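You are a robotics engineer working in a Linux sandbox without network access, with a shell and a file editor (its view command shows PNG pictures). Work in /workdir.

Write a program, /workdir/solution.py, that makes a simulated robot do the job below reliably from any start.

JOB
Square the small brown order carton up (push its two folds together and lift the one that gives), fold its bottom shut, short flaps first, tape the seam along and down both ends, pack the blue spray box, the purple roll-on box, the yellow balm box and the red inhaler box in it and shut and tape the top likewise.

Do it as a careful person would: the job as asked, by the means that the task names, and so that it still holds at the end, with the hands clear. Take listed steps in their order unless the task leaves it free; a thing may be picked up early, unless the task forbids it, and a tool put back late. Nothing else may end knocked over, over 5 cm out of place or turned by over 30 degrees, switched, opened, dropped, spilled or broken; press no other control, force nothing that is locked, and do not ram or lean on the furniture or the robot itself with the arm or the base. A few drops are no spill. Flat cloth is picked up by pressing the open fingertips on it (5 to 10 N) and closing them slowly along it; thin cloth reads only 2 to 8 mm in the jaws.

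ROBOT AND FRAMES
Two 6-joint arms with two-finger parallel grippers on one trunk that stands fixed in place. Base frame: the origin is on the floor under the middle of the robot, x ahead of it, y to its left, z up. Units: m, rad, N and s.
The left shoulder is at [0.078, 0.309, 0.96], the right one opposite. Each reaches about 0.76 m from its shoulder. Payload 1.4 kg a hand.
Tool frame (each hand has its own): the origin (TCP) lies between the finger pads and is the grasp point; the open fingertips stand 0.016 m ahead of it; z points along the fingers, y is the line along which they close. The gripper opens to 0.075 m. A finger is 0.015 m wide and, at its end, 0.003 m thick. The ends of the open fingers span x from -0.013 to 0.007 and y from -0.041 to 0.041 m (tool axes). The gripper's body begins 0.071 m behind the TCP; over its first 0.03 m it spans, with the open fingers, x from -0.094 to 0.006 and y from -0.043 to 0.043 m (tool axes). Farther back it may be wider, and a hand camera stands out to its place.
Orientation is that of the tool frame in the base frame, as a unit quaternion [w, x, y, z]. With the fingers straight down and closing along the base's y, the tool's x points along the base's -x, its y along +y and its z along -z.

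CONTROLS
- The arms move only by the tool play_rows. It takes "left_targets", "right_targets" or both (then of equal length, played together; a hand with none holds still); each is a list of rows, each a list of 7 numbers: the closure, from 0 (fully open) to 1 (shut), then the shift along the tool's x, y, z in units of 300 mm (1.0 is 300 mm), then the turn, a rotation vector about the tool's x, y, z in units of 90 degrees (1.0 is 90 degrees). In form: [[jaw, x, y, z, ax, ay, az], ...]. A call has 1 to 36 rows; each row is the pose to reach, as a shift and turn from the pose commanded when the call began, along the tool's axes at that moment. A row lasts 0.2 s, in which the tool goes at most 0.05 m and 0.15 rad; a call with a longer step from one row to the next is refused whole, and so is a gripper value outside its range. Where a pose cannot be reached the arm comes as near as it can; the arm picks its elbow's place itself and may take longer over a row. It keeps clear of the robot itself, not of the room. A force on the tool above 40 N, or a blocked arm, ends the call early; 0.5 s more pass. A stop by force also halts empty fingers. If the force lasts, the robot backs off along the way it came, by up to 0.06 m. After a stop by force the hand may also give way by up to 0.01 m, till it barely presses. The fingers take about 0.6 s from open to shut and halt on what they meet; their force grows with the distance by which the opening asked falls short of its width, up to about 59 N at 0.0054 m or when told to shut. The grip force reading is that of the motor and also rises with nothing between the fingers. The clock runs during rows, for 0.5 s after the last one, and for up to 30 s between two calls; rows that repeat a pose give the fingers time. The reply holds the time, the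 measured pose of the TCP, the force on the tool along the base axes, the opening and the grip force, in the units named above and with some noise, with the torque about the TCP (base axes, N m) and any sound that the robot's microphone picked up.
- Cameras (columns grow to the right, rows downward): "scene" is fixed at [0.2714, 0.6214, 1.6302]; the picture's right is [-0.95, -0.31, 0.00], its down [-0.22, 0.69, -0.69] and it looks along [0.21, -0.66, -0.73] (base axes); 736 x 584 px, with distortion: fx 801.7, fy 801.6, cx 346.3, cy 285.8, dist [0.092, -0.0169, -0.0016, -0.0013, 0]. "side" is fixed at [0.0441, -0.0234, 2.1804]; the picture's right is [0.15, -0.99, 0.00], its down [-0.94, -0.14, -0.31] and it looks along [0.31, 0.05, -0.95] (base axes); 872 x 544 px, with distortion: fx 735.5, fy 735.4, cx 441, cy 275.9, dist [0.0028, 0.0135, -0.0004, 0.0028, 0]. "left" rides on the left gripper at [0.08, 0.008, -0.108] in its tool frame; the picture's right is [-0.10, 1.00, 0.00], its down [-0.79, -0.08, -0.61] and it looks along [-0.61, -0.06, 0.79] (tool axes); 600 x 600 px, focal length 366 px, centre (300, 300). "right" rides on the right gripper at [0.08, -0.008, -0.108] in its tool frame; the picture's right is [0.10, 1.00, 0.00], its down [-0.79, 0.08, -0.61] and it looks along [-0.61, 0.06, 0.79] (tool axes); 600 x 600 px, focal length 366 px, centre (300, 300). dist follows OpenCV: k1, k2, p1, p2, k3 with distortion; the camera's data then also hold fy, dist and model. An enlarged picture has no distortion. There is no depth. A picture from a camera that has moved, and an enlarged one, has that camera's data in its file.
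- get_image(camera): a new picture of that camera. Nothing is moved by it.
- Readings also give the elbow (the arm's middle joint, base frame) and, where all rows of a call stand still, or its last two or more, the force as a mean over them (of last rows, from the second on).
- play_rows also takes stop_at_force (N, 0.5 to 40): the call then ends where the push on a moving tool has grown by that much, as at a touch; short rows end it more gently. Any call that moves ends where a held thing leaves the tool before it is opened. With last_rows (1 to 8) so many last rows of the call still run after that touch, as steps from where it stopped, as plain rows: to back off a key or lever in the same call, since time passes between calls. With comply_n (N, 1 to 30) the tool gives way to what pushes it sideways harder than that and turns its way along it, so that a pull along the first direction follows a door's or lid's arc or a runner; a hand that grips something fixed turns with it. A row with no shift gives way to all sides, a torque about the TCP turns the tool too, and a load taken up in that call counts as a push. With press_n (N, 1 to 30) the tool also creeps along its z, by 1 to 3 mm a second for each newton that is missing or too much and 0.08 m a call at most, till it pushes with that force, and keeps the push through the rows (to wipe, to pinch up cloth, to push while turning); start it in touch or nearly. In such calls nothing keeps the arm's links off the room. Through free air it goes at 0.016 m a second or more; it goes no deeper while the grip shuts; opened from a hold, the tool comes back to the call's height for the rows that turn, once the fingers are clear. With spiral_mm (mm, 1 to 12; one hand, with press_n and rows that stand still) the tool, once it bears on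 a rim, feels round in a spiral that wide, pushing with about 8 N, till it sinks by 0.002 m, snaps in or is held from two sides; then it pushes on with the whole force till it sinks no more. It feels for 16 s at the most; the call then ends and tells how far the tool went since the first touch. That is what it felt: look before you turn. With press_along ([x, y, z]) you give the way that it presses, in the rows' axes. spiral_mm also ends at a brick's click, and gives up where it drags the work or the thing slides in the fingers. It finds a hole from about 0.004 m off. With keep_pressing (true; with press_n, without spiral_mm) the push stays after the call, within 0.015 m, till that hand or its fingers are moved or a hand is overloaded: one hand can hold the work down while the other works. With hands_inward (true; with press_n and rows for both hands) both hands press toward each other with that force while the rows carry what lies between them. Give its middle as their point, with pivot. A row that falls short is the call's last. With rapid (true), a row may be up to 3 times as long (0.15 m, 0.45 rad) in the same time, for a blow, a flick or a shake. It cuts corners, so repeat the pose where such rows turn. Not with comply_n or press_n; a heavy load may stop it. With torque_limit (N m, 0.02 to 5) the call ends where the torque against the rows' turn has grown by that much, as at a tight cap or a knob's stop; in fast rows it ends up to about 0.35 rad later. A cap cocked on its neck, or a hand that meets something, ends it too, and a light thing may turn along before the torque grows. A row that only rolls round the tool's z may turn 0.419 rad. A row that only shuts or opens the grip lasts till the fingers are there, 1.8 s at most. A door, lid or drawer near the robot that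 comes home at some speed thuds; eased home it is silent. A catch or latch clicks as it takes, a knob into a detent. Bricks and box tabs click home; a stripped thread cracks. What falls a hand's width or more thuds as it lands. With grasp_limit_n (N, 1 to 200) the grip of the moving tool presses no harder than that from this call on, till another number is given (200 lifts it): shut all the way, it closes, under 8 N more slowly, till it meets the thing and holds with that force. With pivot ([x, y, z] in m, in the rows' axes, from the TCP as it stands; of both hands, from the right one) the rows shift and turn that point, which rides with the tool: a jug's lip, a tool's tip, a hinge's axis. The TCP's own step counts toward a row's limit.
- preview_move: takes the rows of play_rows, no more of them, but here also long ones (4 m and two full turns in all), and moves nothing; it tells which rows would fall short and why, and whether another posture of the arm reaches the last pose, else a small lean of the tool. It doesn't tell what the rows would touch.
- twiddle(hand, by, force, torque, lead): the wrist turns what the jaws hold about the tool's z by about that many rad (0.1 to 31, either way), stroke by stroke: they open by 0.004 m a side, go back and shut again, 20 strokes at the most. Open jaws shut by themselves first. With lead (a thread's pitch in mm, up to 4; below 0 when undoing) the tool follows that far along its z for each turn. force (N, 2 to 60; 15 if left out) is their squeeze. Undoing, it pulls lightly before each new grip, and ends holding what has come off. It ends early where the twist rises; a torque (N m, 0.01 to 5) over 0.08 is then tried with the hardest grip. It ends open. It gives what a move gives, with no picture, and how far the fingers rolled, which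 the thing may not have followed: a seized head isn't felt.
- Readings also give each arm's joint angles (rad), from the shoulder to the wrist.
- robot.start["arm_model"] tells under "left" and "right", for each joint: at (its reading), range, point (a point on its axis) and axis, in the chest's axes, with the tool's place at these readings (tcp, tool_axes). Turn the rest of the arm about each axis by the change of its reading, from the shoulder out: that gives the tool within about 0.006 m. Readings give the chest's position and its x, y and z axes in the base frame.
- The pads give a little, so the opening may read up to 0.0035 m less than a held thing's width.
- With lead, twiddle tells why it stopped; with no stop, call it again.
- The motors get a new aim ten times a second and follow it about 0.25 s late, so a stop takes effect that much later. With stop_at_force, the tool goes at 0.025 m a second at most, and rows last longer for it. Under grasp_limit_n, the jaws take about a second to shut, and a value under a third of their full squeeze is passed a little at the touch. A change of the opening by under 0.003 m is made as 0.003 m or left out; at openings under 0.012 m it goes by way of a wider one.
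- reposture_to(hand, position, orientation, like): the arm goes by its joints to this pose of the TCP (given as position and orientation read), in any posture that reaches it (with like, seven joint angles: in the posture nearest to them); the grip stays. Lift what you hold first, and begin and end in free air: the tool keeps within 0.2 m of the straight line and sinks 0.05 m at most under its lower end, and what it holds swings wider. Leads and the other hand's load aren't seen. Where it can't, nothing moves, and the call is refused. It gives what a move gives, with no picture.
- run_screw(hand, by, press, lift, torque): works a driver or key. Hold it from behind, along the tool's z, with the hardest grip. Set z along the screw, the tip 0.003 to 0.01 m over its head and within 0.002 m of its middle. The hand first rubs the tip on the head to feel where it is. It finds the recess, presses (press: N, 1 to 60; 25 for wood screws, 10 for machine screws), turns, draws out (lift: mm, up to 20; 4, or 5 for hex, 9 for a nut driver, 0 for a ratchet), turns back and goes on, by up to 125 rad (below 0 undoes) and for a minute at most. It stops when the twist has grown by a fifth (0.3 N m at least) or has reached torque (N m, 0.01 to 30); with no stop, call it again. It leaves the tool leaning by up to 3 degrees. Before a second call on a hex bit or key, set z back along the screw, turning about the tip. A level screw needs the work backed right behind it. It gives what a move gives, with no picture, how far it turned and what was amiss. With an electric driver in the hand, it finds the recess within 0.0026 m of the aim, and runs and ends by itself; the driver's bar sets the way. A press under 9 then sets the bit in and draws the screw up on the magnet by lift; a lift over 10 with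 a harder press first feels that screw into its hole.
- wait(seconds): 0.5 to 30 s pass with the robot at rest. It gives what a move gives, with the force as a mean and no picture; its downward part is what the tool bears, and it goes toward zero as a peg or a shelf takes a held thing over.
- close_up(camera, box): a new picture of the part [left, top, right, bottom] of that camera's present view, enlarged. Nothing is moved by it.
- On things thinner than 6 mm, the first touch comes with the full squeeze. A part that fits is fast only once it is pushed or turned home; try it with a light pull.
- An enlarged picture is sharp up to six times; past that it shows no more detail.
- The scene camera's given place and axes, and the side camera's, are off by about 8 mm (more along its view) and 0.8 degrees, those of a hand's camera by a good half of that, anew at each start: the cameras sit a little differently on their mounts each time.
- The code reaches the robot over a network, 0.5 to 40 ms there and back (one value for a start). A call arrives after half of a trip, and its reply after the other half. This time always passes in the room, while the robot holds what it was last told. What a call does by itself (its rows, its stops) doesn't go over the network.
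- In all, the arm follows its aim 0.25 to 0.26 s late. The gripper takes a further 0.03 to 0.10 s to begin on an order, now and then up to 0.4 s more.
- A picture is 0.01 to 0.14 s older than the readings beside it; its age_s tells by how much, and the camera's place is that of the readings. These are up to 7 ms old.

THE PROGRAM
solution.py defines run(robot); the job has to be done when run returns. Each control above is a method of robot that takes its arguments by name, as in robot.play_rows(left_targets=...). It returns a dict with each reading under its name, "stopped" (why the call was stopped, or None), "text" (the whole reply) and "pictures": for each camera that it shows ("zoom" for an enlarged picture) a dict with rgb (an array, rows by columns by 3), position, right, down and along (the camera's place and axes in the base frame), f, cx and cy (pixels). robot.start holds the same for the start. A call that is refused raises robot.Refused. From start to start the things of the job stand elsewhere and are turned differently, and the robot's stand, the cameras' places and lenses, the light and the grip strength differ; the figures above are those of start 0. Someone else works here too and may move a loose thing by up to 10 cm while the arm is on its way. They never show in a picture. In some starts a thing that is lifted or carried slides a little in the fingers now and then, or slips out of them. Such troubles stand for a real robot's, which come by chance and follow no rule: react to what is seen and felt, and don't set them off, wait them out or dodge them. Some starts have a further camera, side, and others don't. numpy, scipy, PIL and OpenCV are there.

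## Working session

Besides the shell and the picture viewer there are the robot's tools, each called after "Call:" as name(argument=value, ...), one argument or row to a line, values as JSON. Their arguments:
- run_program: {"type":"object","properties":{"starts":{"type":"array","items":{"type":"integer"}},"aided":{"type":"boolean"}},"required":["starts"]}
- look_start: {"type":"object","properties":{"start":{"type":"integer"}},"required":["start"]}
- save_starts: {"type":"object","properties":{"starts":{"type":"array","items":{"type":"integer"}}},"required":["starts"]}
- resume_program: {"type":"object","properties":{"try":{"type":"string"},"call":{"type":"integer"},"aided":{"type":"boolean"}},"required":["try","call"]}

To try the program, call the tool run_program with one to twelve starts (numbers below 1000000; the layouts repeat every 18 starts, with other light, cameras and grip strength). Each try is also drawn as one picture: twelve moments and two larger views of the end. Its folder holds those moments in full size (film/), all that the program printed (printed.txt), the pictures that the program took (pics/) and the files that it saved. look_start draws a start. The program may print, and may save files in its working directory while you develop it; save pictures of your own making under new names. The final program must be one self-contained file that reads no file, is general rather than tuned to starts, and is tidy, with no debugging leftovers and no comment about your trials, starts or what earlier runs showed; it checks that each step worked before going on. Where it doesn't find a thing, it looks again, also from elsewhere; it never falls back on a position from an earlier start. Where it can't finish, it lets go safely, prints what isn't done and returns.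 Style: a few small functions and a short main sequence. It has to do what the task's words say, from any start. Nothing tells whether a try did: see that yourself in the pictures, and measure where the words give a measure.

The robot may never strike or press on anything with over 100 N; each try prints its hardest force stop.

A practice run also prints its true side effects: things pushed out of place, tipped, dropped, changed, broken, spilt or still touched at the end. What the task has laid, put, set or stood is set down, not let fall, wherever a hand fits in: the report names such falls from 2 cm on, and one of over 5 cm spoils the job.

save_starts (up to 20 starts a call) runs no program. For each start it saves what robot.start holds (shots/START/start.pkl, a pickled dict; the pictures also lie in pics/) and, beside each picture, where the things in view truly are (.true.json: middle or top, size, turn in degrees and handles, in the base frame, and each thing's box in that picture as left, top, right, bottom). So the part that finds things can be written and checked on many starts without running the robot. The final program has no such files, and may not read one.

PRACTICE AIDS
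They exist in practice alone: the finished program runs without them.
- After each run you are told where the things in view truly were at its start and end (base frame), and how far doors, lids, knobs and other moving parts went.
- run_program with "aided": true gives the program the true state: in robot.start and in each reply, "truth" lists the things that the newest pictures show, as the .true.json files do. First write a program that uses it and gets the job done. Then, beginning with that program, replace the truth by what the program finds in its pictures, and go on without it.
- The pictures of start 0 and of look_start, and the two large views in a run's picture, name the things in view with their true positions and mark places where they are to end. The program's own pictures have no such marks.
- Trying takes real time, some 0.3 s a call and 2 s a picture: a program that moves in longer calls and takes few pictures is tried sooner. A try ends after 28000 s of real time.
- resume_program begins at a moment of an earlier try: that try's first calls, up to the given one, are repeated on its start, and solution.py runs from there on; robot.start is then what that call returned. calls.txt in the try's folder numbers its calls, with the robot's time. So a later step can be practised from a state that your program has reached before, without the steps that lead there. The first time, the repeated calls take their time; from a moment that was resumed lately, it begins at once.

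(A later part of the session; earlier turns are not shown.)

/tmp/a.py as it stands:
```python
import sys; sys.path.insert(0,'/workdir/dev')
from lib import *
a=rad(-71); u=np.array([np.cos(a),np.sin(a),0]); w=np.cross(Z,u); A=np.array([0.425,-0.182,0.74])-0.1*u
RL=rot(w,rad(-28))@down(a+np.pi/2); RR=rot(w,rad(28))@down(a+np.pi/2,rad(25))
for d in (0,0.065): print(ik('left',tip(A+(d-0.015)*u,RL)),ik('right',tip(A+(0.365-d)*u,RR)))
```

```bash
cd /workdir; cat src/p7*.py src/p9*.py src/harness.py x/a.py
```

```text
# ---------------------------------------------------------------------------- the standing carton
# Its frame has x along the seam, toward the left hand, and y toward the right shoulder.

FAR, LEFT_END, NEAR, RIGHT_END = range(4)
TOP = (LONG_WALL + CARD) / 2
LEGS = LONG_WALL / 2 + FLAP
CREASE = 0.2    # the torque that bends a flap
CARD_AND_TAPE = ('brown', 'orange')


def standing_pose(bot, spot=None):
    return on_table(bot.places['carton'] if spot is None else spot, TOP if bot.upright else LEGS)


def standing_carton(bot, x):
    """The shape for a spot, the angle between the walls and those of the upper flaps."""
    return carton_shape(standing_pose(bot, x[:3]), x[3], x[4:], [90 * bot.upright] * 4)


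def put_standing_carton(bot, spot=None, flaps=None):
    bot.places['carton'] = bot.places['carton'] if spot is None else spot
    bot.flaps = bot.flaps if flaps is None else np.array(flaps, float)
    bot.obstacles['carton'] = standing_carton(bot, np.r_[bot.places['carton'], bot.fold, bot.flaps])


def fit_carton(bot, spot, views, reach, loose):
    spread = np.r_[reach, reach, 400 * reach, 4, [loose] * 4]
    return Fit(bot, lambda x: standing_carton(bot, x), np.r_[spot, bot.fold, bot.flaps], spread, views, CARD_AND_TAPE,
               reach, others_than(bot, 'carton', *bot.packed))


def accept_carton(bot, fit):
    if fit.quality > 0.55 and fit.support > 80 and (fit.doubt[:3] < [0.002, 0.002, 1]).all():
        bot.fold = fit.x[3]
        put_standing_carton(bot, fit.x[:3], fit.x[4:])
        fit.teach()
        return True


def track_carton(bot, *arms, loose=10):
    """Looks at the standing carton; loose tells how far its flaps may be from where they should."""
    spot = bot.places['carton']
    middle = at(standing_pose(bot), 0.03 * Z)
    views = [bot.look(arm) for arm in arms] + bot.look_fixed(middle, 0.25)
    if accept_carton(bot, fit_carton(bot, spot, views, 0.015, loose)):
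        return
    for slopes in (None, (35, 70), (50, 85)):
        if slopes:
            check(not any(arm.busy for arm in bot.arms), 'the carton is not where it should be')
            rest(*bot.arms)
            views = [look_at(arm, middle, distances=(0.33, 0.45), slopes=slopes, margin=0.09) for arm in bot.arms]
            rest(*bot.arms)
            views += bot.look_fixed()
        size = (LONG, WIDE, middle[2] - TABLE + 0.05)
        found = locate(views, CARD_AND_TAPE, size, Map(spot[:2], (0.25, 0.25)), spot[2] + np.arange(-90, 90, 6))[1]
        fits = [fit_carton(bot, start, views, 0.04, 30) for start in (spot, found)]
        if accept_carton(bot, max(fits, key=lambda fit: fit.support)):
            return
    raise Trouble('the standing carton is not clearly seen')


def approach(bot, stations):
    """Brings hands to poses in the carton's frame, with given openings, and looks at it from there."""
    start = bot.places['carton']
    for arm, (T, opening) in sorted(stations.items(), key=lambda station: -station[0].side):
        arm.travel(standing_pose(bot) @ T, opening)
    track_carton(bot, *stations)
    check(near_spot(bot.places['carton'], start, 0.012, 5), 'the carton has moved')
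    return standing_pose(bot)


def flap_frame(bot, k, angle):
    """At the middle of an upper flap's hinge: x along it, y toward its free edge, z outward."""
    return carton_shape(np.eye(4), bot.fold, [angle] * 4)[0][3 * k + 1] @ pose(-FLAP / 2 * Y)


def pinch(bot, k, x, r, pitch, angle=0):
    """A hand's hold on a long flap that is folded by angle."""
    unfolded = flap_frame(bot, k, 0)
    return flap_frame(bot, k, angle) @ inverse(unfolded) @ pose(unfolded[:3, 3] * [0, 1, 1] + [x, 0, r], facing(180, pitch))


def backed(T, distance):
    return T @ pose(-distance * Z)


def holds_card(arm):
    return 0.001 < arm.reading('opening') < 0.008


def work_spot(bot):
    return free_spot_near(bot, np.array([0.415, -0.17, 128]), (LONG + 0.01, WIDE + 0.01), 0.1, 0.017)


def flap_hold(bot, K, carried, tilts):
    """The best way to pinch the far flap of the carton at K and to take it through the poses carried.

    The tool may begin tilted about the hinge's direction; the carton then follows that tilt first.
    """
    choices = list(itertools.product((0.01, 0.04, -0.02), (52, 65, 40, 30), tilts))
    options = []
    for x, pitch, tilt in choices:
        hold = pinch(bot, FAR, x, FLAP - min(0.071 * way(pitch)[1] - 0.018, 0.038), pitch, bot.flaps[FAR])
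        inside = turned(K @ hold, K[:3, 0], tilt, at(K @ hold, 0 * Z))
        tilted = turned(K, K[:3, 0], tilt, at(K, [0, WIDE / 2 + CARD, -LEGS]))
        options.append([backed(inside, 0.075), inside] + [T @ hold for T in [tilted] + carried] + [backed(carried[-1] @ hold, 0.075)])
    costs = [0.05 * abs(x - 0.01) + 5e-5 * abs(pitch - 52) + 2e-4 * tilt for x, pitch, tilt in choices]
    return bot.left.choose(options, costs, ignore=('carton',), opening=0.04)


def carry_by_flap(bot, path):
    left, (outside, inside, tilted, *carried, away) = bot.left, path
    left.travel(outside, 0.04, ignore=('carton',))
    left.settle()
    left.move(inside, step=0.01)
    left.move(tilted, step=0.012, opening=0)
    left.set_jaws(0, grasp_limit_n=40)
    check(holds_card(left), 'the flap was not gripped')
    left.move(*carried[:-1], step=0.012, angle=4)
    left.settle(rounds=1)
    left.move(carried[-1], step=0.003)
    held = holds_card(left)
    left.set_jaws(0.04)
    left.move(away, step=0.012)
    check(held, 'the carton slipped out of the fingers')


def stand_up(bot):
    """Stands the lying carton on its top flaps, so that its bottom is uppermost."""
    bot.flaps, goal = np.zeros(4), work_spot(bot)

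    def plan():
        start = bot.places['carton'] + [0, 0, 180]
        spots = np.linspace(start, np.r_[goal[:2], start[2] + wrap(goal[2] - start[2])], 3)
        rolled = [on_table(spot, LEGS * way(roll)[1] + (WIDE / 2 + CARD) * way(roll)[0] + lift) @ pose(0, turn(X, roll - 90))
                  for spot, roll, lift in zip(spots[[0, 0, 1, 2, 2, 2]], (0, 40, 70, 90, 90, 90), (0, 0.035, 0.03, 0.03, 0.012, 0))]
        return flap_hold(bot, rolled[0], rolled[1:], (4, 8, 12, 18, 26))

    start = bot.places['carton']
    hover(bot.left, plan()[0], 0.04, 0.03)
    track_lying_carton(bot, bot.left)
    check(near_spot(bot.places['carton'], start, 0.012, 5), 'the carton has moved')
    carry_by_flap(bot, plan())
    bot.lying = False
    put_standing_carton(bot, goal)
    track_carton(bot, bot.left)


def centre_carton(bot):
    """Drags the standing carton to the one place where both hands can do all their work on it."""
    for _ in range(3):
        goal = work_spot(bot)
        if near_spot(bot.places['carton'], goal, 0.012, 4):
            return

        def plan():
            spots = stroke(bot.places['carton'], goal)[0]
            return flap_hold(bot, standing_pose(bot), [standing_pose(bot, spots[1])] * 2, (0,))

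        rest(bot.right)
        approach(bot, {bot.left: (inverse(standing_pose(bot)) @ plan()[0], 0.04)})
        carry_by_flap(bot, plan())
        put_standing_carton(bot, goal)
        track_carton(bot, bot.left)
    check(near_spot(bot.places['carton'], goal, 0.02, 6), 'the carton does not follow the hand')


def true_up(bot):
    """Shears the standing carton by its long flaps till it is square, or the short flaps would jam."""
    left, right = bot.arms
    for overshoot in (2, 4, 7, 11, None):
        if abs(bot.fold - 90) < 2.5:
            return
        check(overshoot, 'the standing carton does not stay square')
        holds = {left: pinch(bot, FAR, 0.04, 0.06, 45, bot.flaps[FAR]), right: pinch(bot, NEAR, -0.05, 0.06, 62, bot.flaps[NEAR])}
        K = approach(bot, {arm: (backed(T, 0.055), 0.04) for arm, T in holds.items()})
        bot.move({arm: [K @ T] for arm, T in holds.items()}, step=0.01)
        bot.settle(left, right)
        bot.move({left: [], right: []}, opening=0)
        wanted = 90 + (overshoot if bot.fold < 90 else -1)
        right.move_by(K[:3, :3] @ (way(wanted) - way(bot.fold)) * WIDE, step=0.004)
        bot.settle(left, right, ignore=(Z, K[:3, 1]), rounds=2)
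        bot.move({left: [], right: []}, opening=0.04)
        bot.move({arm: [backed(arm.goal, 0.055)] for arm in bot.arms}, step=0.012)
        bot.fold = 90
        track_carton(bot, left, right)


# ---------------------------------------------------------------------------- folding the flaps

def against_flap(bot, k, angle, r, aside, R, tip=TIP):
    """The tool with tip on a flap's outer face, r from the hinge; the push that folds the flap; tip."""
    F = flap_frame(bot, k, angle)
    return tip_at(at(F, [0, r, CARD / 2]) + aside, R, tip), -CREASE / r * F[:3, 2], tip


def push_flaps(bot, K, steps, share=1, **how):
    """Takes hands to poses, with pushes, that are given in the carton's frame K."""
    bot.move({arm: [K @ T] for arm, (T, _, _) in steps.items()}, **how,
             pushes={arm: (share * K[:3, :3] @ force, tip) for arm, (_, force, tip) in steps.items()})


def fold_short_flaps(bot):
    """Folds both short flaps at once, lest the carton slide; the open right fingers then hold both down."""
    left, right = bot.arms

    def by_left(angle):
        r, pitch = (np.interp(angle, (0, 42, 97), values) for values in ((0.064, 0.054, 0.038), (10, 25, 25)))
        return against_flap(bot, LEFT_END, angle, r, 0.012 * Y, facing(180, pitch))

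    def by_right(angle):
        r, y, pitch = (np.interp(angle, (0, 42, 95), values) for values in ((0.066, 0.058, 0.0625), (0.025, 0.025, 0.038), (62, 70, 76)))
        return against_flap(bot, RIGHT_END, angle, r, y * Y, facing(-90, pitch), TIP - OPEN / 2 * Y)

    start = np.clip(min(bot.flaps[[LEFT_END, RIGHT_END]]), 0, 30)
    ready = {left: shifted(by_left(start)[0], 0.015 * X), right: shifted(by_right(start)[0], -0.015 * X)}
    K = approach(bot, {left: (shifted(ready[left], [0.03, 0, 0.03]), 0.05), right: (shifted(ready[right], 0.04 * Z), OPEN)})
    bot.move({arm: [K @ T] for arm, T in ready.items()}, step=0.012)
    bot.settle(left, right)
    push_flaps(bot, K, {left: by_left(start), right: by_right(start)}, 0, step=0.005)
    for angle in [angle for angle in (10, 25, 42) if angle > start]:
        push_flaps(bot, K, {left: by_left(angle), right: by_right(angle)}, step=0.005)
    for angle in (70, 97):
        push_flaps(bot, K, {left: by_left(angle)}, step=0.006)
    for angle in (60, 78, 95):
        push_flaps(bot, K, {right: by_right(angle)}, step=0.006)
    left.press(0 * Z, K @ shifted(by_left(97)[0], [0.03, 0, 0.035]), K @ shifted(by_left(97)[0], [0.09, 0, 0.06]), step=0.012)
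    right.press(-2 * CREASE / 0.0625 * Z)
    right.settle(rounds=2)
    bot.flaps[[LEFT_END, RIGHT_END]] = 95
    put_standing_carton(bot)


def roll_long_flap(bot, k):
    """The left fingers pinch a long flap at its end and roll it most of the way shut."""
    left, start = bot.left, bot.flaps[k]
    K = approach(bot, {left: (backed(pinch(bot, k, 0.087, 0.055, 20, start), 0.06), 0.04)})
    start = bot.flaps[k]
    left.move(K @ backed(pinch(bot, k, 0.087, 0.055, 20, start), 0.04))
    left.settle()
    left.move(K @ pinch(bot, k, 0.087, 0.055, 20, start), step=0.008)
    left.set_jaws(0, grasp_limit_n=40)
    check(holds_card(left), 'a long flap was not gripped')
    left.press(-3 * Z)
    left.move(*[K @ pinch(bot, k, 0.087, 0.055, 20, angle) for angle in np.linspace(start, 68, 6)[1:]], step=0.006, angle=3.5)
    bot.flaps[k] = 68
    put_standing_carton(bot)
    return K


def slip_off(bot, K, k, angle):
    T = K @ pinch(bot, k, 0.087, 0.055, 20, angle)
    bot.left.press(0 * Z, T, step=0.01)
    bot.left.set_jaws(0.016)
    bot.left.move(T, shifted(T, 0.06 * K[:3, 0]), step=0.01)


def on_far_flap(bot, angle):
    return against_flap(bot, FAR, angle, 0.042, -0.043 * X, facing(-90, 76))


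def press_far_flap(bot, K):
    """The right fingers leave the short flaps, which the far one now holds, and press that flat."""
    right, above = bot.right, shifted(on_far_flap(bot, 68)[0], 0.03 * Z)
    right.press(0 * Z, shifted(right.goal, 0.055 * Z), step=0.012)
    right.move(K @ above, step=0.012, opening=0)
    right.settle()
    push_flaps(bot, K, {right: on_far_flap(bot, 68)}, step=0.005)
    slip_off(bot, K, FAR, 68)
    right.press(-14 * Z, K @ on_far_flap(bot, 90)[0], step=0.005)
    bot.flaps[FAR] = 90
    put_standing_carton(bot)


def press_near_flap(bot, K):
    """One left finger folds the near flap flat, and the other one lands on the far flap."""
    left = bot.left

    def fork(angle):
        return against_flap(bot, NEAR, angle, 0.057, 0.05 * X, facing(180, 35), TIP - 0.02 * Y)

    bot.wait(5)
    slip_off(bot, K, NEAR, 42)
    left.move(K @ shifted(fork(35)[0], [0.08, 0.015, 0.04]), K @ shifted(fork(35)[0], [0, 0.015, 0.015]), step=0.015, opening=0.04)
    left.settle()
    for angle in (50, 70, 90):
        push_flaps(bot, K, {left: fork(angle)}, step=0.006)
    left.press(-18 * Z)
    bot.right.press(0 * Z, shifted(bot.right.goal, 0.06 * Z), step=0.012)
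    bot.flaps[NEAR] = 90
    put_standing_carton(bot)


def fold_flaps(bot):
    """Shuts the upper end, short flaps first; the left hand keeps holding it."""
    centre_carton(bot)
    true_up(bot)
    fold_short_flaps(bot)
    press_far_flap(bot, roll_long_flap(bot, FAR))
    press_near_flap(bot, roll_long_flap(bot, NEAR))


# ---------------------------------------------------------------------------- the job

STEPS = [('get its bearings', calibrate), ('find the things', survey), ('slide the carton aside', shift_carton_aside),
         ('stand the boxes aside', store_boxes), ('bring the carton back', bring_carton_back),
         ('square the carton', square_carton), ('stand the carton up', stand_up), ('fold the bottom', fold_flaps)]


def run(robot):
    bot = Bot(robot)
    for name, step in STEPS:
        step(bot)


# ======================= development harness =======================
import pickle, time, traceback, sys, os
np.set_printoptions(precision=3, suppress=True, linewidth=200)
TR, NOW, SEEN = {}, {}, []
class Spy:
    def __init__(s, robot, n=0): s.r, s.n, s.start, s.Refused = robot, n, robot.start, robot.Refused; s.note(robot.start)
    def note(s, r):
        if r.get('truth'):
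            NOW.clear(); NOW.update({t['name'].replace('small brown order ', '').replace('carton ', ''): t for t in r['truth']}); TR.update(NOW)
    def __getattr__(s, name):
        def f(**kw):
            r = getattr(s.r, name)(**kw); s.n += 1; s.note(r)
            extra = [l[:150] for l in r['text'].split('\n') if name in ('play_rows', 'wait') and not l.startswith(('t:', 'left_', 'right_', 'chest', 'stops so far', 'left joints allow', 'right joints allow', 'truth', 'heard: rip'))]
            if extra: print('   NOTE', s.n, extra)
            return r
        return f
def lite(v):
    v = pickle.loads(pickle.dumps(vars(v))); v['masks'] = {}; v['rgb'] = v['rgb'].clip(0, 255).round().astype(np.uint8); return v
def unlite(d):
    v = View.__new__(View); vars(v).update(d); v.rgb = v.rgb.astype(np.float32); return v
def dump(bot, name, quiet=False, **kw):
    d = {k: v for k, v in vars(bot).items() if k not in ('robot', 'readings', 'arms', 'left', 'right', 'fixed')}
    pickle.dump(dict(bot=d, arms=[{k: v for k, v in vars(a).items() if k != 'bot'} for a in bot.arms], fixed={k: lite(v) for k, v in bot.fixed.items()}, n=bot.robot.n, tr=TR, kw=kw,
                     readings={k: v for k, v in bot.readings.items() if k not in ('pictures', 'truth')}), open(f'st_{name}.pkl', 'wb'))
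    if not quiet: print('== state', name, 'call', bot.robot.n, 't=%.0f' % bot.readings['t'])
def restore(robot, path):
    d = pickle.load(open(path, 'rb')); bot = Bot.__new__(Bot); vars(bot).update(d['bot']); TR.update(d['tr']); bot.robot = Spy(robot, d['n']) if robot else None; bot.readings = d['readings']
    bot.arms = bot.left, bot.right = Arm.__new__(Arm), Arm.__new__(Arm)
    for a, s in zip(bot.arms, d['arms']): vars(a).update(s); a.bot = bot
    bot.fixed = {k: unlite(v) for k, v in d['fixed'].items()}; bot.kw = d['kw']
    for k, v in dict(squeezes={}, lying=True, upright=False, packed=[]).items(): vars(bot).setdefault(k, v)
    return bot
def overlay(view, shape, place=None, col=(255, 0, 0), im=None):
    im = view.rgb[..., ::-1].clip(0, 255).astype(np.uint8).copy() if im is None else im
    for p in outline(shape, view, view.place if place is None else place, None, 0.004)[2]: cv2.circle(im, (int(round(p[0])), int(round(p[1]))), 1, col, -1)
    return im
def flaps():
    c = NOW.get('carton', {})
    return 'T %s yaw %s tilt %s ' % (c.get('centre'), c.get('yaw'), c.get('tilt')) + ' '.join('%s%.0f' % (''.join(w[0] for w in k.split()), v['now']) for k, v in sorted(NOW.items()) if 'now' in v and abs(v['now']) > 2.5 and k != 'back wall')
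def show(bot, tag='', arms=None):
    print(bot.robot.n, tag, ' | '.join('%s e%s%s F%s op%.1f' % (a.name[0], (d[:3] * 1000).round(0), np.degrees(d[3:]).round(0), a.reading('contact_force').round(0), a.reading('opening') * 1000) for a in arms or bot.arms for d in [difference(a.goal, a.place)]).replace('. ', ' ').replace('.]', ']').replace('  ', ' '))
def snap(bot, tag, target, radius=0.18, save=True):
    views = bot.look_fixed(np.asarray(target), radius); show(bot, tag); print('     ', flaps())
    if save:
        for v in views: cv2.imwrite(f'my_{bot.robot.n:04d}_{tag}_{v.camera}.jpg', v.rgb[..., ::-1].clip(0, 255).astype(np.uint8))
_view = Bot.view
def _logged(self, *a):
    v = _view(self, *a); SEEN.append(v); v.n = self.robot.n; v.truth = dict(NOW); del SEEN[:-40]; return v
Bot.view = _logged
def keep_views(name, count):
    pickle.dump([lite(v) for v in SEEN[-count:]], open(f'views_{name}.pkl', 'wb'))
AFTER = {}
def run(robot):
    first = 0
    if FROM: bot = restore(robot, '/workdir/runs/%s/st_%s.pkl' % FROM); first = int(FROM[1]) if FROM[1].isdigit() else len(STEPS)
    else: bot = Bot(Spy(robot))
    try:
        for k, (name, step) in list(enumerate(STEPS))[first:TO]:
            t = time.time(); (attempt(bot, step) if 'attempt' in globals() else step(bot)); print('done', k, name, 'real %.0fs' % (time.time() - t))
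            if step.__name__ in AFTER: AFTER[step.__name__](bot)
            dump(bot, str(k + 1))
        if 'extra' in globals(): extra(bot)
    except Exception:
        print('FAILED at call', bot.robot.n, [f'{f.name}:{f.lineno}' for f in traceback.extract_tb(sys.exc_info()[2])][1:], repr(sys.exc_info()[1])[:300]); keep_views('fail', 10); dump(bot, 'fail')
def _cal(bot):
    k = TR.get('carton')
    if k: print('  carton err', (bot.places['carton'] - np.r_[(np.array(k['centre']) + 0.075 * way(k['yaw']))[:2], k['yaw']]) * [1000, 1000, 1])
    print('  fixed', list(bot.fixed), 'offs', *[np.degrees(a.offsets).round(1) for a in bot.arms])
def truth_errors(bot):
    for name, t in TR.items():
        key = 'gun' if name == 'red tape gun' else name.split()[0]
        if key in bot.places and ('box' in name or key in ('gun', 'leaflet')):
            e = bot.places[key] - np.r_[t['centre'][:2], t['yaw']]; print('  %s[%.0f %.0f %.0f]' % (key, e[0] * 1000, e[1] * 1000, wrap(e[2], 90)), '' if key not in bot.flat or bot.flat[key] == (t['centre'][2] < 0.77) else 'WRONG-FLAT', end='')
    print()
def _sur(bot):
    keep_views('survey', 8); print('  table', spot_of(bot.table), bot.table_size); truth_errors(bot)
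def _cal0(bot): keep_views('cal',20); _cal(bot)
AFTER.update(calibrate=_cal0, survey=_sur)

def logged(name):
    f = globals()[name]
    def g(bot, *a, **k):
        t = time.time(); r = f(bot, *a, **k); c = next((x for x in a if isinstance(x, str)), None)
        print(' ', bot.robot.n, name, *[x.name for x in a if isinstance(x, Arm)], c, c and bot.places[c], c and 'flat' * bot.flat[c], '%.0fs' % (time.time() - t)); dump(bot, 'c%d' % bot.robot.n, quiet=True); return r
    globals()[name] = g
for _n in ('carry_box', 'slide_box', 'tumble'): logged(_n)
AFTER.update(shift_carton_aside=_cal, store_boxes=truth_errors)

def after(name, f):
    g = globals()[name]
    def h(*a, **k):
        r = g(*a, **k); f(*a, **k); return r
    h.__name__ = name; globals()[name] = h
def _ly(bot, *a):
    k = NOW.get('carton') or TR.get('carton'); w = NOW.get('left wall') or NOW.get('right wall') or {}
    if k: print('  %d lying: fold %.1f (true %s) err' % (bot.robot.n, bot.fold, w.get('now')), ((spot_of(front_wall(bot)) - np.r_[k['centre'][:2], k['yaw']]) * [1000, 1000, 1]).round(0), 'at', bot.places['carton'])
after('track_lying_carton', _ly)

def true_carton():
    w = [NOW.get(k) for k in ('carton', 'back wall')]
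    if all(w): return np.r_[np.mean([k['centre'] for k in w], 0)[:2], w[0]['yaw']]
def _st(bot, *a, **k):
    t = true_carton()
    print('  %d carton' % bot.robot.n, bot.places['carton'], 'fold %.0f' % bot.fold, bot.flaps.round(0), t is not None and 'err %s' % (np.r_[(bot.places['carton'] - t)[:2] * 1000, wrap(bot.places['carton'][2] - t[2], 180)].round(0)), flaps().split('tilt')[1], 'q %.2f' % LASTFIT[0].quality, LASTFIT[0].hits)
after('track_carton', _st)
LASTFIT = [None]
after('accept_carton', lambda bot, fit: LASTFIT.__setitem__(0, fit))

def watch(*names):
    """a picture and a line after each move made by these functions"""
    mv = Bot.move
    def move(bot, *a, **k):
        mv(bot, *a, **k); st = [f for f in traceback.extract_stack() if f.name in names]
        if st:
            tag = '%s_%d' % (st[-1].name[:12], st[-1].lineno); whole = bot.fixed['scene']; c = whole.project(np.r_[bot.places['carton'][:2], 0.88]); h = np.array([190, 150]); c = np.clip(c, h, np.array(whole.rgb.shape[1::-1]) - h)
            p = bot.robot.close_up(camera='scene', box=np.r_[c - h, c + h].astype(int).tolist())['pictures']['zoom']; cv2.imwrite(f'my_{bot.robot.n:04d}_{tag}.jpg', p['rgb'][..., ::-1])
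            t = true_carton(); e = '' if t is None else (np.r_[((t - bot.places['carton']) * [1, 1, 0] @ turn(Z, bot.places['carton'][2]))[:2] * 1000, wrap(t[2] - bot.places['carton'][2], 180)].round(0))
            R = turn(Z, bot.places['carton'][2])
            print(('%d %s ' % (bot.robot.n, tag) + ' '.join('%s%s' % (x.name[0], ((at(x.place, x.push[1]) - at(x.goal, x.push[1])) @ R * 1000).round(0)) for x in bot.arms if x in a[0] or x.busy) + ' c%s' % (e,) + flaps().split('tilt')[1]).replace('. ', ' ').replace('.]', ']').replace('  ', ' ').replace('[ ', '[').replace('-0 ', '0 '))
    Bot.move = move
watch('fold_short_flaps','roll_long_flap','press_far_flap','press_near_flap')
```

```bash
cd /workdir; cat src/p5*.py | sed -n 1,395p
```

```text
# ---------------------------------------------------------------------------- sliding, clamping, carrying

TABLE_FRICTION = 0.27
FINGER_ROOTS = np.array([[x, y, -0.05] for x in (0.006, -0.094) for y in (-0.024, 0.024)])
TURN_RATE = {'carton': 200, 'box': 330}    # degrees that a flat thing follows for each metre that it slides


def table_spot(bot, x, y, heading):
    return spot_of(bot.table @ pose([x, y, 0], turn(Z, heading)))


def in_table(bot, spot):
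    return spot_of(inverse(bot.table) @ on_table(spot))


def near_spot(a, b, distance, angle):
    return np.linalg.norm(a[:2] - b[:2]) < distance and abs(wrap(a[2] - b[2], 180)) < angle


def footing(bot, spots, size, ignore):
    """For a rectangle at each spot, the gap to other things and how far its middle is on the table."""
    spots = np.asarray(spots)
    u, v = (np.linspace(-side / 2, side / 2, int(side / 0.02) + 2) for side in size[:2])
    rim = np.array([(a, b, 0.005, 1) for a in u for b in v if a in u[[0, -1]] or b in v[[0, len(v) // 2, -1]]])
    frames = hinge(2, np.radians(spots[..., 2]), spots * [1, 1, 0] + TABLE * Z)
    gap = gap_to_shape(rim @ frames.swapaxes(-1, -2) * [1, 1, 1, 0], others_than(bot, *ignore))
    middle = at(inverse(bot.table), frames[..., :3, 3])[..., :2] - [bot.table_size[0] / 2, 0]
    return gap, (bot.table_size / 2 - np.abs(middle)).min(-1)


def stroke(start, goal, via=None):
    """Spots along a way on the table, turning evenly with the distance."""
    corners = np.array([start[:2]] + ([] if via is None else [via]) + [goal[:2]])
    along = np.r_[0, np.cumsum(np.linalg.norm(np.diff(corners, axis=0), axis=1) + 1e-6)]
    return np.c_[corners, start[2] + wrap(goal[2] - start[2], 180) * along / along[-1]], along[-1]


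def can_slide(bot, name, size, spots):
    """Whether the way keeps off other things and on the table, or gets no worse than it begins."""
    fine = np.concatenate([np.linspace(a, b, 7) for a, b in zip(spots, spots[1:])])
    gap, inside = footing(bot, fine, size, (name,))
    return gap.min() > min(gap[0] - 0.002, 0.006) and inside.min() > min(inside[0] - 0.002, 0.045)


def free_ways(bot, name, size, goal):
    """Ways to slide a thing to goal, with a detour where it has to turn much; the best come first."""
    start = bot.places[name]
    needed = abs(wrap(goal[2] - start[2], 180)) / TURN_RATE['carton' if name == 'carton' else 'box']
    vias = [(start + goal)[:2] / 2 + r * way(a)[:2] for r in (0.03, 0.05, 0.07, 0.1) for a in range(0, 360, 30)]
    ways = sorted((stroke(start, goal, via) for via in [None] + vias), key=lambda w: max(w[1], 3 * needed - 2 * w[1]))
    return (spots for spots, _ in ways[:40 if name == 'carton' else 12] if can_slide(bot, name, size, spots))


def slide_grip(arm, name, size, spots):
    """The best way to press open fingertips on a flat thing all along spots, in its top's frame."""
    if name == 'carton':
        points, swings = [np.array([x, y, 0]) for x in (0, -0.07, 0.07) for y in (0, -0.04)], range(0, 360, 30)
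    else:
        points, swings = [0 * X, 0.02 * X, -0.02 * X], [a + b for a in (0, 180) for b in (0, 20, -20, 40, -40, 55, -55)]
    choices = list(itertools.product(points, swings, (0, 12, -12, 24, -24, 36, -36, -48)))
    grips = np.array([tip_at(point, facing(swing, 90 - lean)) for point, swing, lean in choices])
    tops = np.array([on_table(spot, size[2]) for spot in spots])
    scores = arm.rate(tops @ grips[:, None], ignore=(name, 'table'), opening=0.07,
                      touch=joined([bot_table(arm), block_on_table(spots[0], size)]))
    best = (scores - [0.02 * np.linalg.norm(point) + 5e-5 * abs(lean) for point, _, lean in choices]).argmax()
    return grips[best] if scores[best] > 0.006 else None


def bot_table(arm):
    return arm.bot.obstacles['table']


def slide(arm, name, size, spots, grip, force=11):
    """Drags a flat thing through spots with the fingertips, which are above the first."""
    poses = [on_table(spot, size[2]) @ grip for spot in spots]
    arm.move(shifted(poses[0], 0.008 * Z))
    arm.settle()
    arm.press(-force * Z, poses[0], step=0.004)
    for a, b, T in zip(spots, spots[1:], poses[1:]):
        arm.press(-force * Z + TABLE_FRICTION * force * unit(np.r_[(b - a)[:2], 1e-9]))
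        arm.move(T, step=0.012, angle=4)
    arm.press(0 * Z)
    arm.move(arm.raised(poses[-1], 0.03), arm.raised(poses[-1], 0.09))
    del arm.bot.obstacles[name]


def hover(arm, T, opening, height=0.09):
    """Brings a hand above T, and the other one out of its way."""
    other = arm.bot.left if arm.side > 0 else arm.bot.right
    rest(other)
    arm.travel(arm.raised(T, height), opening)


def track_flat_carton(bot, *arms):
    spot = bot.places['carton']
    middle = np.r_[spot[:2], TABLE]
    views = [bot.look(arm) for arm in arms] + bot.look_fixed(middle, 0.3)
    fit = Fit(bot, lying_carton, spot, [0.02, 0.02, 8], views, ('brown',), 0.03, others_than(bot, 'carton'))
    if fit.quality < 0.55 or fit.support < 80 or (fit.doubt > [0.002, 0.002, 1]).any():
        views.append(look_at(bot.right, middle, distances=(0.3, 0.45), slopes=(50, 85)))
        fit.x = find_flat_carton(bot, views)
    put_flat_carton(bot, fit.x)


def slide_carton(bot, goal, distance, angle):
    """Brings the flat carton near a spot, stroke by stroke."""
    arm = bot.right
    for _ in range(8):
        start = bot.places['carton']
        if near_spot(start, goal, distance, angle):
            return
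        grips = ((spots, slide_grip(arm, 'carton', FLAT_CARTON, spots))
                 for spots in free_ways(bot, 'carton', FLAT_CARTON, goal))
        spots, grip = next((found for found in grips if found[1] is not None), (None, None))
        check(grip is not None, 'there is no way to slide the carton')
        hover(arm, on_table(start, FLAT_CARTON[2]) @ grip, 0.07, 0.15)
        track_flat_carton(bot, arm)
        if near_spot(bot.places['carton'], start, 0.01, 3):
            hover(arm, on_table(start, FLAT_CARTON[2]) @ grip, 0.07, 0.06)
            slide(arm, 'carton', FLAT_CARTON, spots, grip)
            put_flat_carton(bot, spots[-1])
            arm.move(arm.raised(arm.goal, 0.08))
            track_flat_carton(bot, arm)
    check(near_spot(bot.places['carton'], goal, 2 * distance, 2 * angle), 'the carton does not follow the hand')


def shift_carton_aside(bot):
    """Makes room in the middle of the table by sliding the carton toward the tape gun."""
    spots = np.array([table_spot(bot, 0.105, y, -90) for y in np.arange(-0.25, 0.1, 0.005)])
    gap, _ = footing(bot, spots, FLAT_CARTON, ('carton',) + BOXES)
    slide_carton(bot, spots[(gap > 0.02).argmax()], 0.015, 5)


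class Clamp:
    """Both hands' shut fingertips on the two ends of a thing's x axis, which rolls between them.

    frames are the thing's poses along the way and rolls how far it has rolled at each.
    """

    def __init__(self, bot, name, contact, frames, rolls, size):
        self.bot, self.frames, self.paths, self.signs, self.score = bot, np.array(frames), {}, {}, 1
        toward_left = 1 if frames[0][1, 0] > 0 else -1
        for arm in bot.arms:
            sign = self.signs[arm] = -arm.side * toward_left
            tools, costs = clamp_tools(sign, tuple(contact), tuple(rolls))
            options = self.frames @ tools
            scores = arm.rate(options, ignore=(name,), opening=0, touch=blocks((frames[0], size)))
            best = (np.minimum(scores, 0.012) - costs - (scores < 0.004)).argmax()
            self.paths[arm], self.score = options[best], min(self.score, min(scores[best], 0.012) - costs[best] / 2)
            if scores[best] < 0.004:
                self.score = -1
                return

    def outside(self, index, distance):
        return {arm: shifted(path[index], distance * self.signs[arm] * self.frames[index][:3, 0])
                for arm, path in self.paths.items()}

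    def hover(self, height):
        for arm, T in self.outside(0, 0.012).items():
            arm.travel(arm.raised(T, height), 0)

    def squeeze(self, index, force, lift=0, **how):
        """Pushes toward the other hand's tips, since the soft arms would else slip past each other."""
        left, right = self.bot.arms
        axis = self.frames[index][:3, :3] @ self.frames[max(index - 1, 0)][:3, :3].T @ unit(
            at(right.place, TIP) - at(left.place, TIP))
        self.bot.move({arm: [path[index]] for arm, path in self.paths.items()}, **how,
                      pushes={arm: (lift / 2 * Z - force * arm.side * axis, TIP) for arm in self.paths})

    def play(self, force, weight, height):
        self.bot.move({arm: [T] for arm, T in self.outside(0, 0.012).items()}, step=0.015)
        self.bot.settle(*self.paths)
        self.bot.move({arm: [T] for arm, T in self.outside(0, 0.002).items()}, step=0.004)
        self.squeeze(0, force, step=0.003)
        for index in range(1, len(self.frames)):
            self.squeeze(index, force, weight * (index < len(self.frames) - 1), step=0.008, angle=4)
        self.squeeze(len(self.frames) - 1, 0, step=0.003)
        self.bot.move({arm: [T, arm.raised(T, height)] for arm, T in self.outside(-1, 0.014).items()}, step=0.015)


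@functools.cache
def clamp_tools(sign, contact, rolls):
    """Ways to hold a tool against one end, in the thing's frames, and what speaks against each."""
    point, tools, costs = np.array(contact) * [sign, 1, 1], [], []
    for lean, spin in itertools.product((35, 45, 57), (-115, -90, -60, -30, 0, 30, 60, 90, 115)):
        R = facing(90 + 90 * sign, 90 - lean, spin)
        ahead = -sign * R[0]
        tip = np.array([-0.001, 0, 0.016]) + [0.007, 0.003, 0] * np.clip(5 * ahead, -1, 1)
        if ((FINGER_ROOTS - tip) @ ahead).max() < -0.018:
            for follow, start in itertools.product((1, 0.7, 0.4), range(-75, 46, 15)):
                tools.append([tip_at(point, turn(X, start + (follow - 1) * roll) @ R, tip) for roll in rolls])
                costs.append(0.008 * (1 - follow) + 1e-4 * abs(lean - 45))
    return np.array(tools), np.array(costs)


def stood_up(spots):
    """Where flat boxes come to stand when they are rolled to their right."""
    return spots + (BOX[1] + BOX[2]) / 2 * way(spots[..., 2] - 90)


def room_to_stand(bot, colour, spots):
    gap, inside = footing(bot, stood_up(spots), BOX, (colour,))
    return (gap > 0.006) & (inside > 0.04)


def tumbling(bot, colour, spot):
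    """The better of the two ways to stand a flat box on a long side: the clamp and where it ends."""
    found, size, rolls = [], box_size(True), (0, 15, 35, 55, 75, 90)
    spots = np.array([spot, spot + [0, 0, 180]])
    for spot in spots[room_to_stand(bot, colour, spots)]:
        start = on_table(spot, size[2] / 2)
        frames = [shifted(turned(start, start[:3, 0], roll, at(start, -size / 2 * [0, 1, 1])), 0.003 * (0 < roll < 90) * Z)
                  for roll in rolls]
        found.append((Clamp(bot, colour, (size[0] / 2, 0.022, -0.002), frames, rolls, size), stood_up(spot)))
    return max(found, key=lambda way_up: way_up[0].score, default=(None, None))


def tumble(bot, colour):
    start = bot.places[colour]
    tumbling(bot, colour, start)[0].hover(0.1)
    track_box(bot, colour, *bot.arms)
    if not (bot.flat[colour] and near_spot(bot.places[colour], start, 0.01, 6)):
        return
    clamp, end = tumbling(bot, colour, bot.places[colour])
    check(clamp and clamp.score > 0, 'the %s box cannot be stood up where it is' % colour)
    clamp.hover(0.06)
    clamp.play(next(bot.squeezes.setdefault(colour, itertools.cycle((6.5, 8, 9.5, 5)))), 1.5, 0.06)
    put_box(bot, colour, end, False)
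    track_box(bot, colour, *bot.arms)


def slide_box(bot, arm, colour, spots, grip):
    size = box_size(True)
    hover(arm, on_table(spots[0], size[2]) @ grip, 0.07)
    track_box(bot, colour, arm)
    if bot.flat[colour] and near_spot(bot.places[colour], spots[0], 0.006, 5):
        hover(arm, on_table(spots[0], size[2]) @ grip, 0.07, 0.06)
        slide(arm, colour, size, spots, grip)
        put_box(bot, colour, spots[-1], True)
        track_box(bot, colour, arm)


def slide_to_tumble(bot, colour, wanted):
    """A short slide to where a flat box can be stood up well, as the details for slide_box."""
    start, size = bot.places[colour], box_size(True)
    goals = np.array([table_spot(bot, x, y, 0)[:2].tolist() + [heading] for x in np.arange(0.05, 0.3, 0.02)
                      for y in np.arange(-0.1, 0.32, 0.02) for heading in range(30, 151, 15)])
    length = np.maximum(np.linalg.norm((goals - start)[:, :2], axis=1), np.abs(wrap(goals[:, 2] - start[2], 180)) / TURN_RATE['box'])
    goals = goals[np.argsort(0.4 * length + np.linalg.norm(goals[:, :2] - [0.38, -0.02], axis=1) + np.abs(goals[:, 2] - 90) / 500)]
    gap, _ = footing(bot, goals, size + [0.04, 0, 0], (colour,))
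    goals = goals[(gap > 0.006) & np.any([room_to_stand(bot, colour, goals + [0, 0, flip]) for flip in (0, 180)], 0)]
    ways = (next(free_ways(bot, colour, size, goal), None) for goal in goals[:150])
    for spots in itertools.islice((spots for spots in ways if spots is not None), 12):
        clamp, _ = tumbling(bot, colour, spots[-1])
        for arm in bot.arms if clamp and clamp.score > wanted else ():
            grip = slide_grip(arm, colour, size, spots)
            if grip is not None:
                return arm, colour, spots, grip


def slide_apart(bot, colour):
    """A slide that takes a flat box farther from its neighbours, as the details for slide_box."""
    start, size = bot.places[colour], box_size(True)
    goals = np.array([start + length * way(heading) for length in (0.03, 0.06, 0.1) for heading in range(0, 360, 20)])
    gap, _ = footing(bot, np.r_[goals, [start]], size, (colour,))
    for k in np.argsort(-gap):
        spots = stroke(start, goals[k % len(goals)])[0]
        for arm in bot.arms if gap[k] > gap[-1] + 0.012 and can_slide(bot, colour, size, spots) else ():
            grip = slide_grip(arm, colour, size, spots)
            if grip is not None:
                return arm, colour, spots, grip


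def box_grips(choices, depth):
    return np.array([tip_at([offset * np.cos(np.radians(flip)), 0, BOX[2] - depth], facing(flip, 90 - lean))
                     for flip, offset, lean in choices])


def carry_grip(arm, colour, *spots):
    """The best grip on a standing box that serves at all spots: its score, pose and opening."""
    choices = list(itertools.product((0, 180), (0, -0.02, 0.02), (0, 10, -10, 20, 30, 40, 48)))
    grips, found = box_grips(choices, 0.03), []
    options = np.array([on_table(spot, lift) for spot in spots for lift in (0, 0.04)]) @ grips[:, None]
    costs = np.array([0.05 * abs(offset) + 4e-5 * abs(lean) for _, offset, lean in choices])
    for opening in (0.06, 0.048):
        scores = np.minimum(arm.rate(options, ignore=(colour,), opening=opening), 0.008)
        best = (scores - costs - (scores < 0.001)).argmax()
        found.append((scores[best], grips[best], opening))
    return max(found, key=lambda grip: grip[0] + grip[2] / 4)


def pick_box(bot, arm, colour, grip, opening, lift):
    """Grips and lifts a standing box; false if it is not where it was."""
    start = bot.places[colour]
    hover(arm, on_table(start) @ grip, opening)
    track_box(bot, colour, arm)
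    if bot.flat[colour] or not near_spot(bot.places[colour], start, 0.01, 6):
        return False
    T = on_table(np.r_[bot.places[colour][:2], start[2] + wrap(bot.places[colour][2] - start[2], 180)]) @ grip
    arm.travel(arm.raised(T, 0.045), ignore=(colour,))
    arm.settle()
    arm.move(T, step=0.008)
    arm.settle(rounds=1)
    arm.set_jaws(0, grasp_limit_n=30)
    arm.opening = 0
    check(abs(arm.reading('opening') - 0.034) < 0.005, 'the %s box was not gripped' % colour)
    del bot.obstacles[colour]
    cells = np.array(list(itertools.product((-0.05, -0.017, 0.017, 0.05), [0], (0.018, 0.041, 0.064))))
    arm.cargo = np.c_[at(inverse(grip), cells), np.full(len(cells), 0.02)]
    arm.weight = (1.2 * Z, at(inverse(grip), BOX[2] / 2 * Z))
    arm.move(arm.raised(T, 0.03), arm.raised(T, lift), step=0.015)
    return True


def let_go(arm, opening):
    arm.weight, arm.cargo = (0 * Z, TIP), arm.cargo[:0]
    arm.move()
    arm.set_jaws(opening)


def carry_box(bot, arm, colour, goal, grip, opening):
    if not pick_box(bot, arm, colour, grip, opening, 0.1):
        return
    T = on_table(goal) @ grip
    arm.travel(arm.raised(T, 0.1))
    arm.move(arm.raised(T, 0.03), shifted(T, 0.01 * Z), step=0.015)
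    arm.settle()
    arm.move(shifted(T, -0.002 * Z), step=0.003)
    let_go(arm, opening)
    put_box(bot, colour, goal, False)
    arm.move(arm.raised(T, 0.04), arm.raised(T, 0.09), step=0.015)
    track_box(bot, colour, arm)


def carry_to_any(bot, arm, colour, goals, then=None, margin=0.025):
    """The first goal to which the arm can carry a box, and from which then could take it."""
    start = bot.places[colour]
    if carry_grip(arm, colour, start)[0] < 0.001:
        return None
    gap, inside = footing(bot, goals, BOX, (colour,))
    for spot in np.array(goals)[(gap > margin) & (inside > 0.05)][:40]:
        if then is None or carry_grip(then, colour, spot)[0] > 0.007:
            for goal in (spot, spot + [0, 0, 180]):
                score, grip, opening = carry_grip(arm, colour, start, goal)
                if score > 0.001:
                    return arm, colour, goal, grip, opening


def store_depth(bot):
    """How far in on the table the boxes wait to be packed."""
    return np.clip(at(inverse(bot.table), bot.right.shoulder)[0] + 0.58, 0.345, 0.415)


def stored(bot, colour):
    x, y, _ = in_table(bot, bot.places[colour])
    return not bot.flat[colour] and x > store_depth(bot) - 0.03 and y < 0.03


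def next_box_move(bot, colours):
    """What to do next to get one of these boxes standing at the back of the table."""
    store = [table_spot(bot, store_depth(bot) + x, y, 0) for x in (0, 0.025) for y in np.arange(-0.24, 0.01, 0.01)]
    middle = [table_spot(bot, x, y, heading) for x in np.arange(0.08, 0.26, 0.03)
              for y in np.arange(-0.1, 0.4, 0.03) for heading in (0, 30, -30)]
    middle.sort(key=lambda spot: np.linalg.norm(spot[:2] - [0.37, -0.02]))
    colours = sorted(colours, key=lambda colour: bot.places[colour][1])
    standing, flat = [c for c in colours if not bot.flat[c]], [c for c in colours if bot.flat[c]]
    for colour in standing:
        yield carry_box, carry_to_any(bot, bot.right, colour, store, margin=0.03)
    for colour in standing:
        yield carry_box, carry_to_any(bot, bot.left, colour, middle, bot.right)
    for wanted in (0.007, 0.002):
        for colour in flat:
            clamp, _ = tumbling(bot, colour, bot.places[colour])
            yield tumble, clamp and clamp.score > wanted - 0.002 and (colour,)
        for colour in flat:
            yield slide_box, slide_to_tumble(bot, colour, wanted)
    for colour in flat[::-1]:
        yield slide_box, slide_apart(bot, colour)


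def store_boxes(bot):
    """Stands all boxes up at the back of the table, out of the carton's way."""
    for _ in range(30):
        colours = [colour for colour in BOXES if not stored(bot, colour)]
        if not colours:
            return
        action, details = next((move for move in next_box_move(bot, colours) if move[1]), (None, None))
        check(action, 'there is no way to move the boxes')
        action(bot, *details)
    raise Trouble('the boxes could not be stood aside')
```

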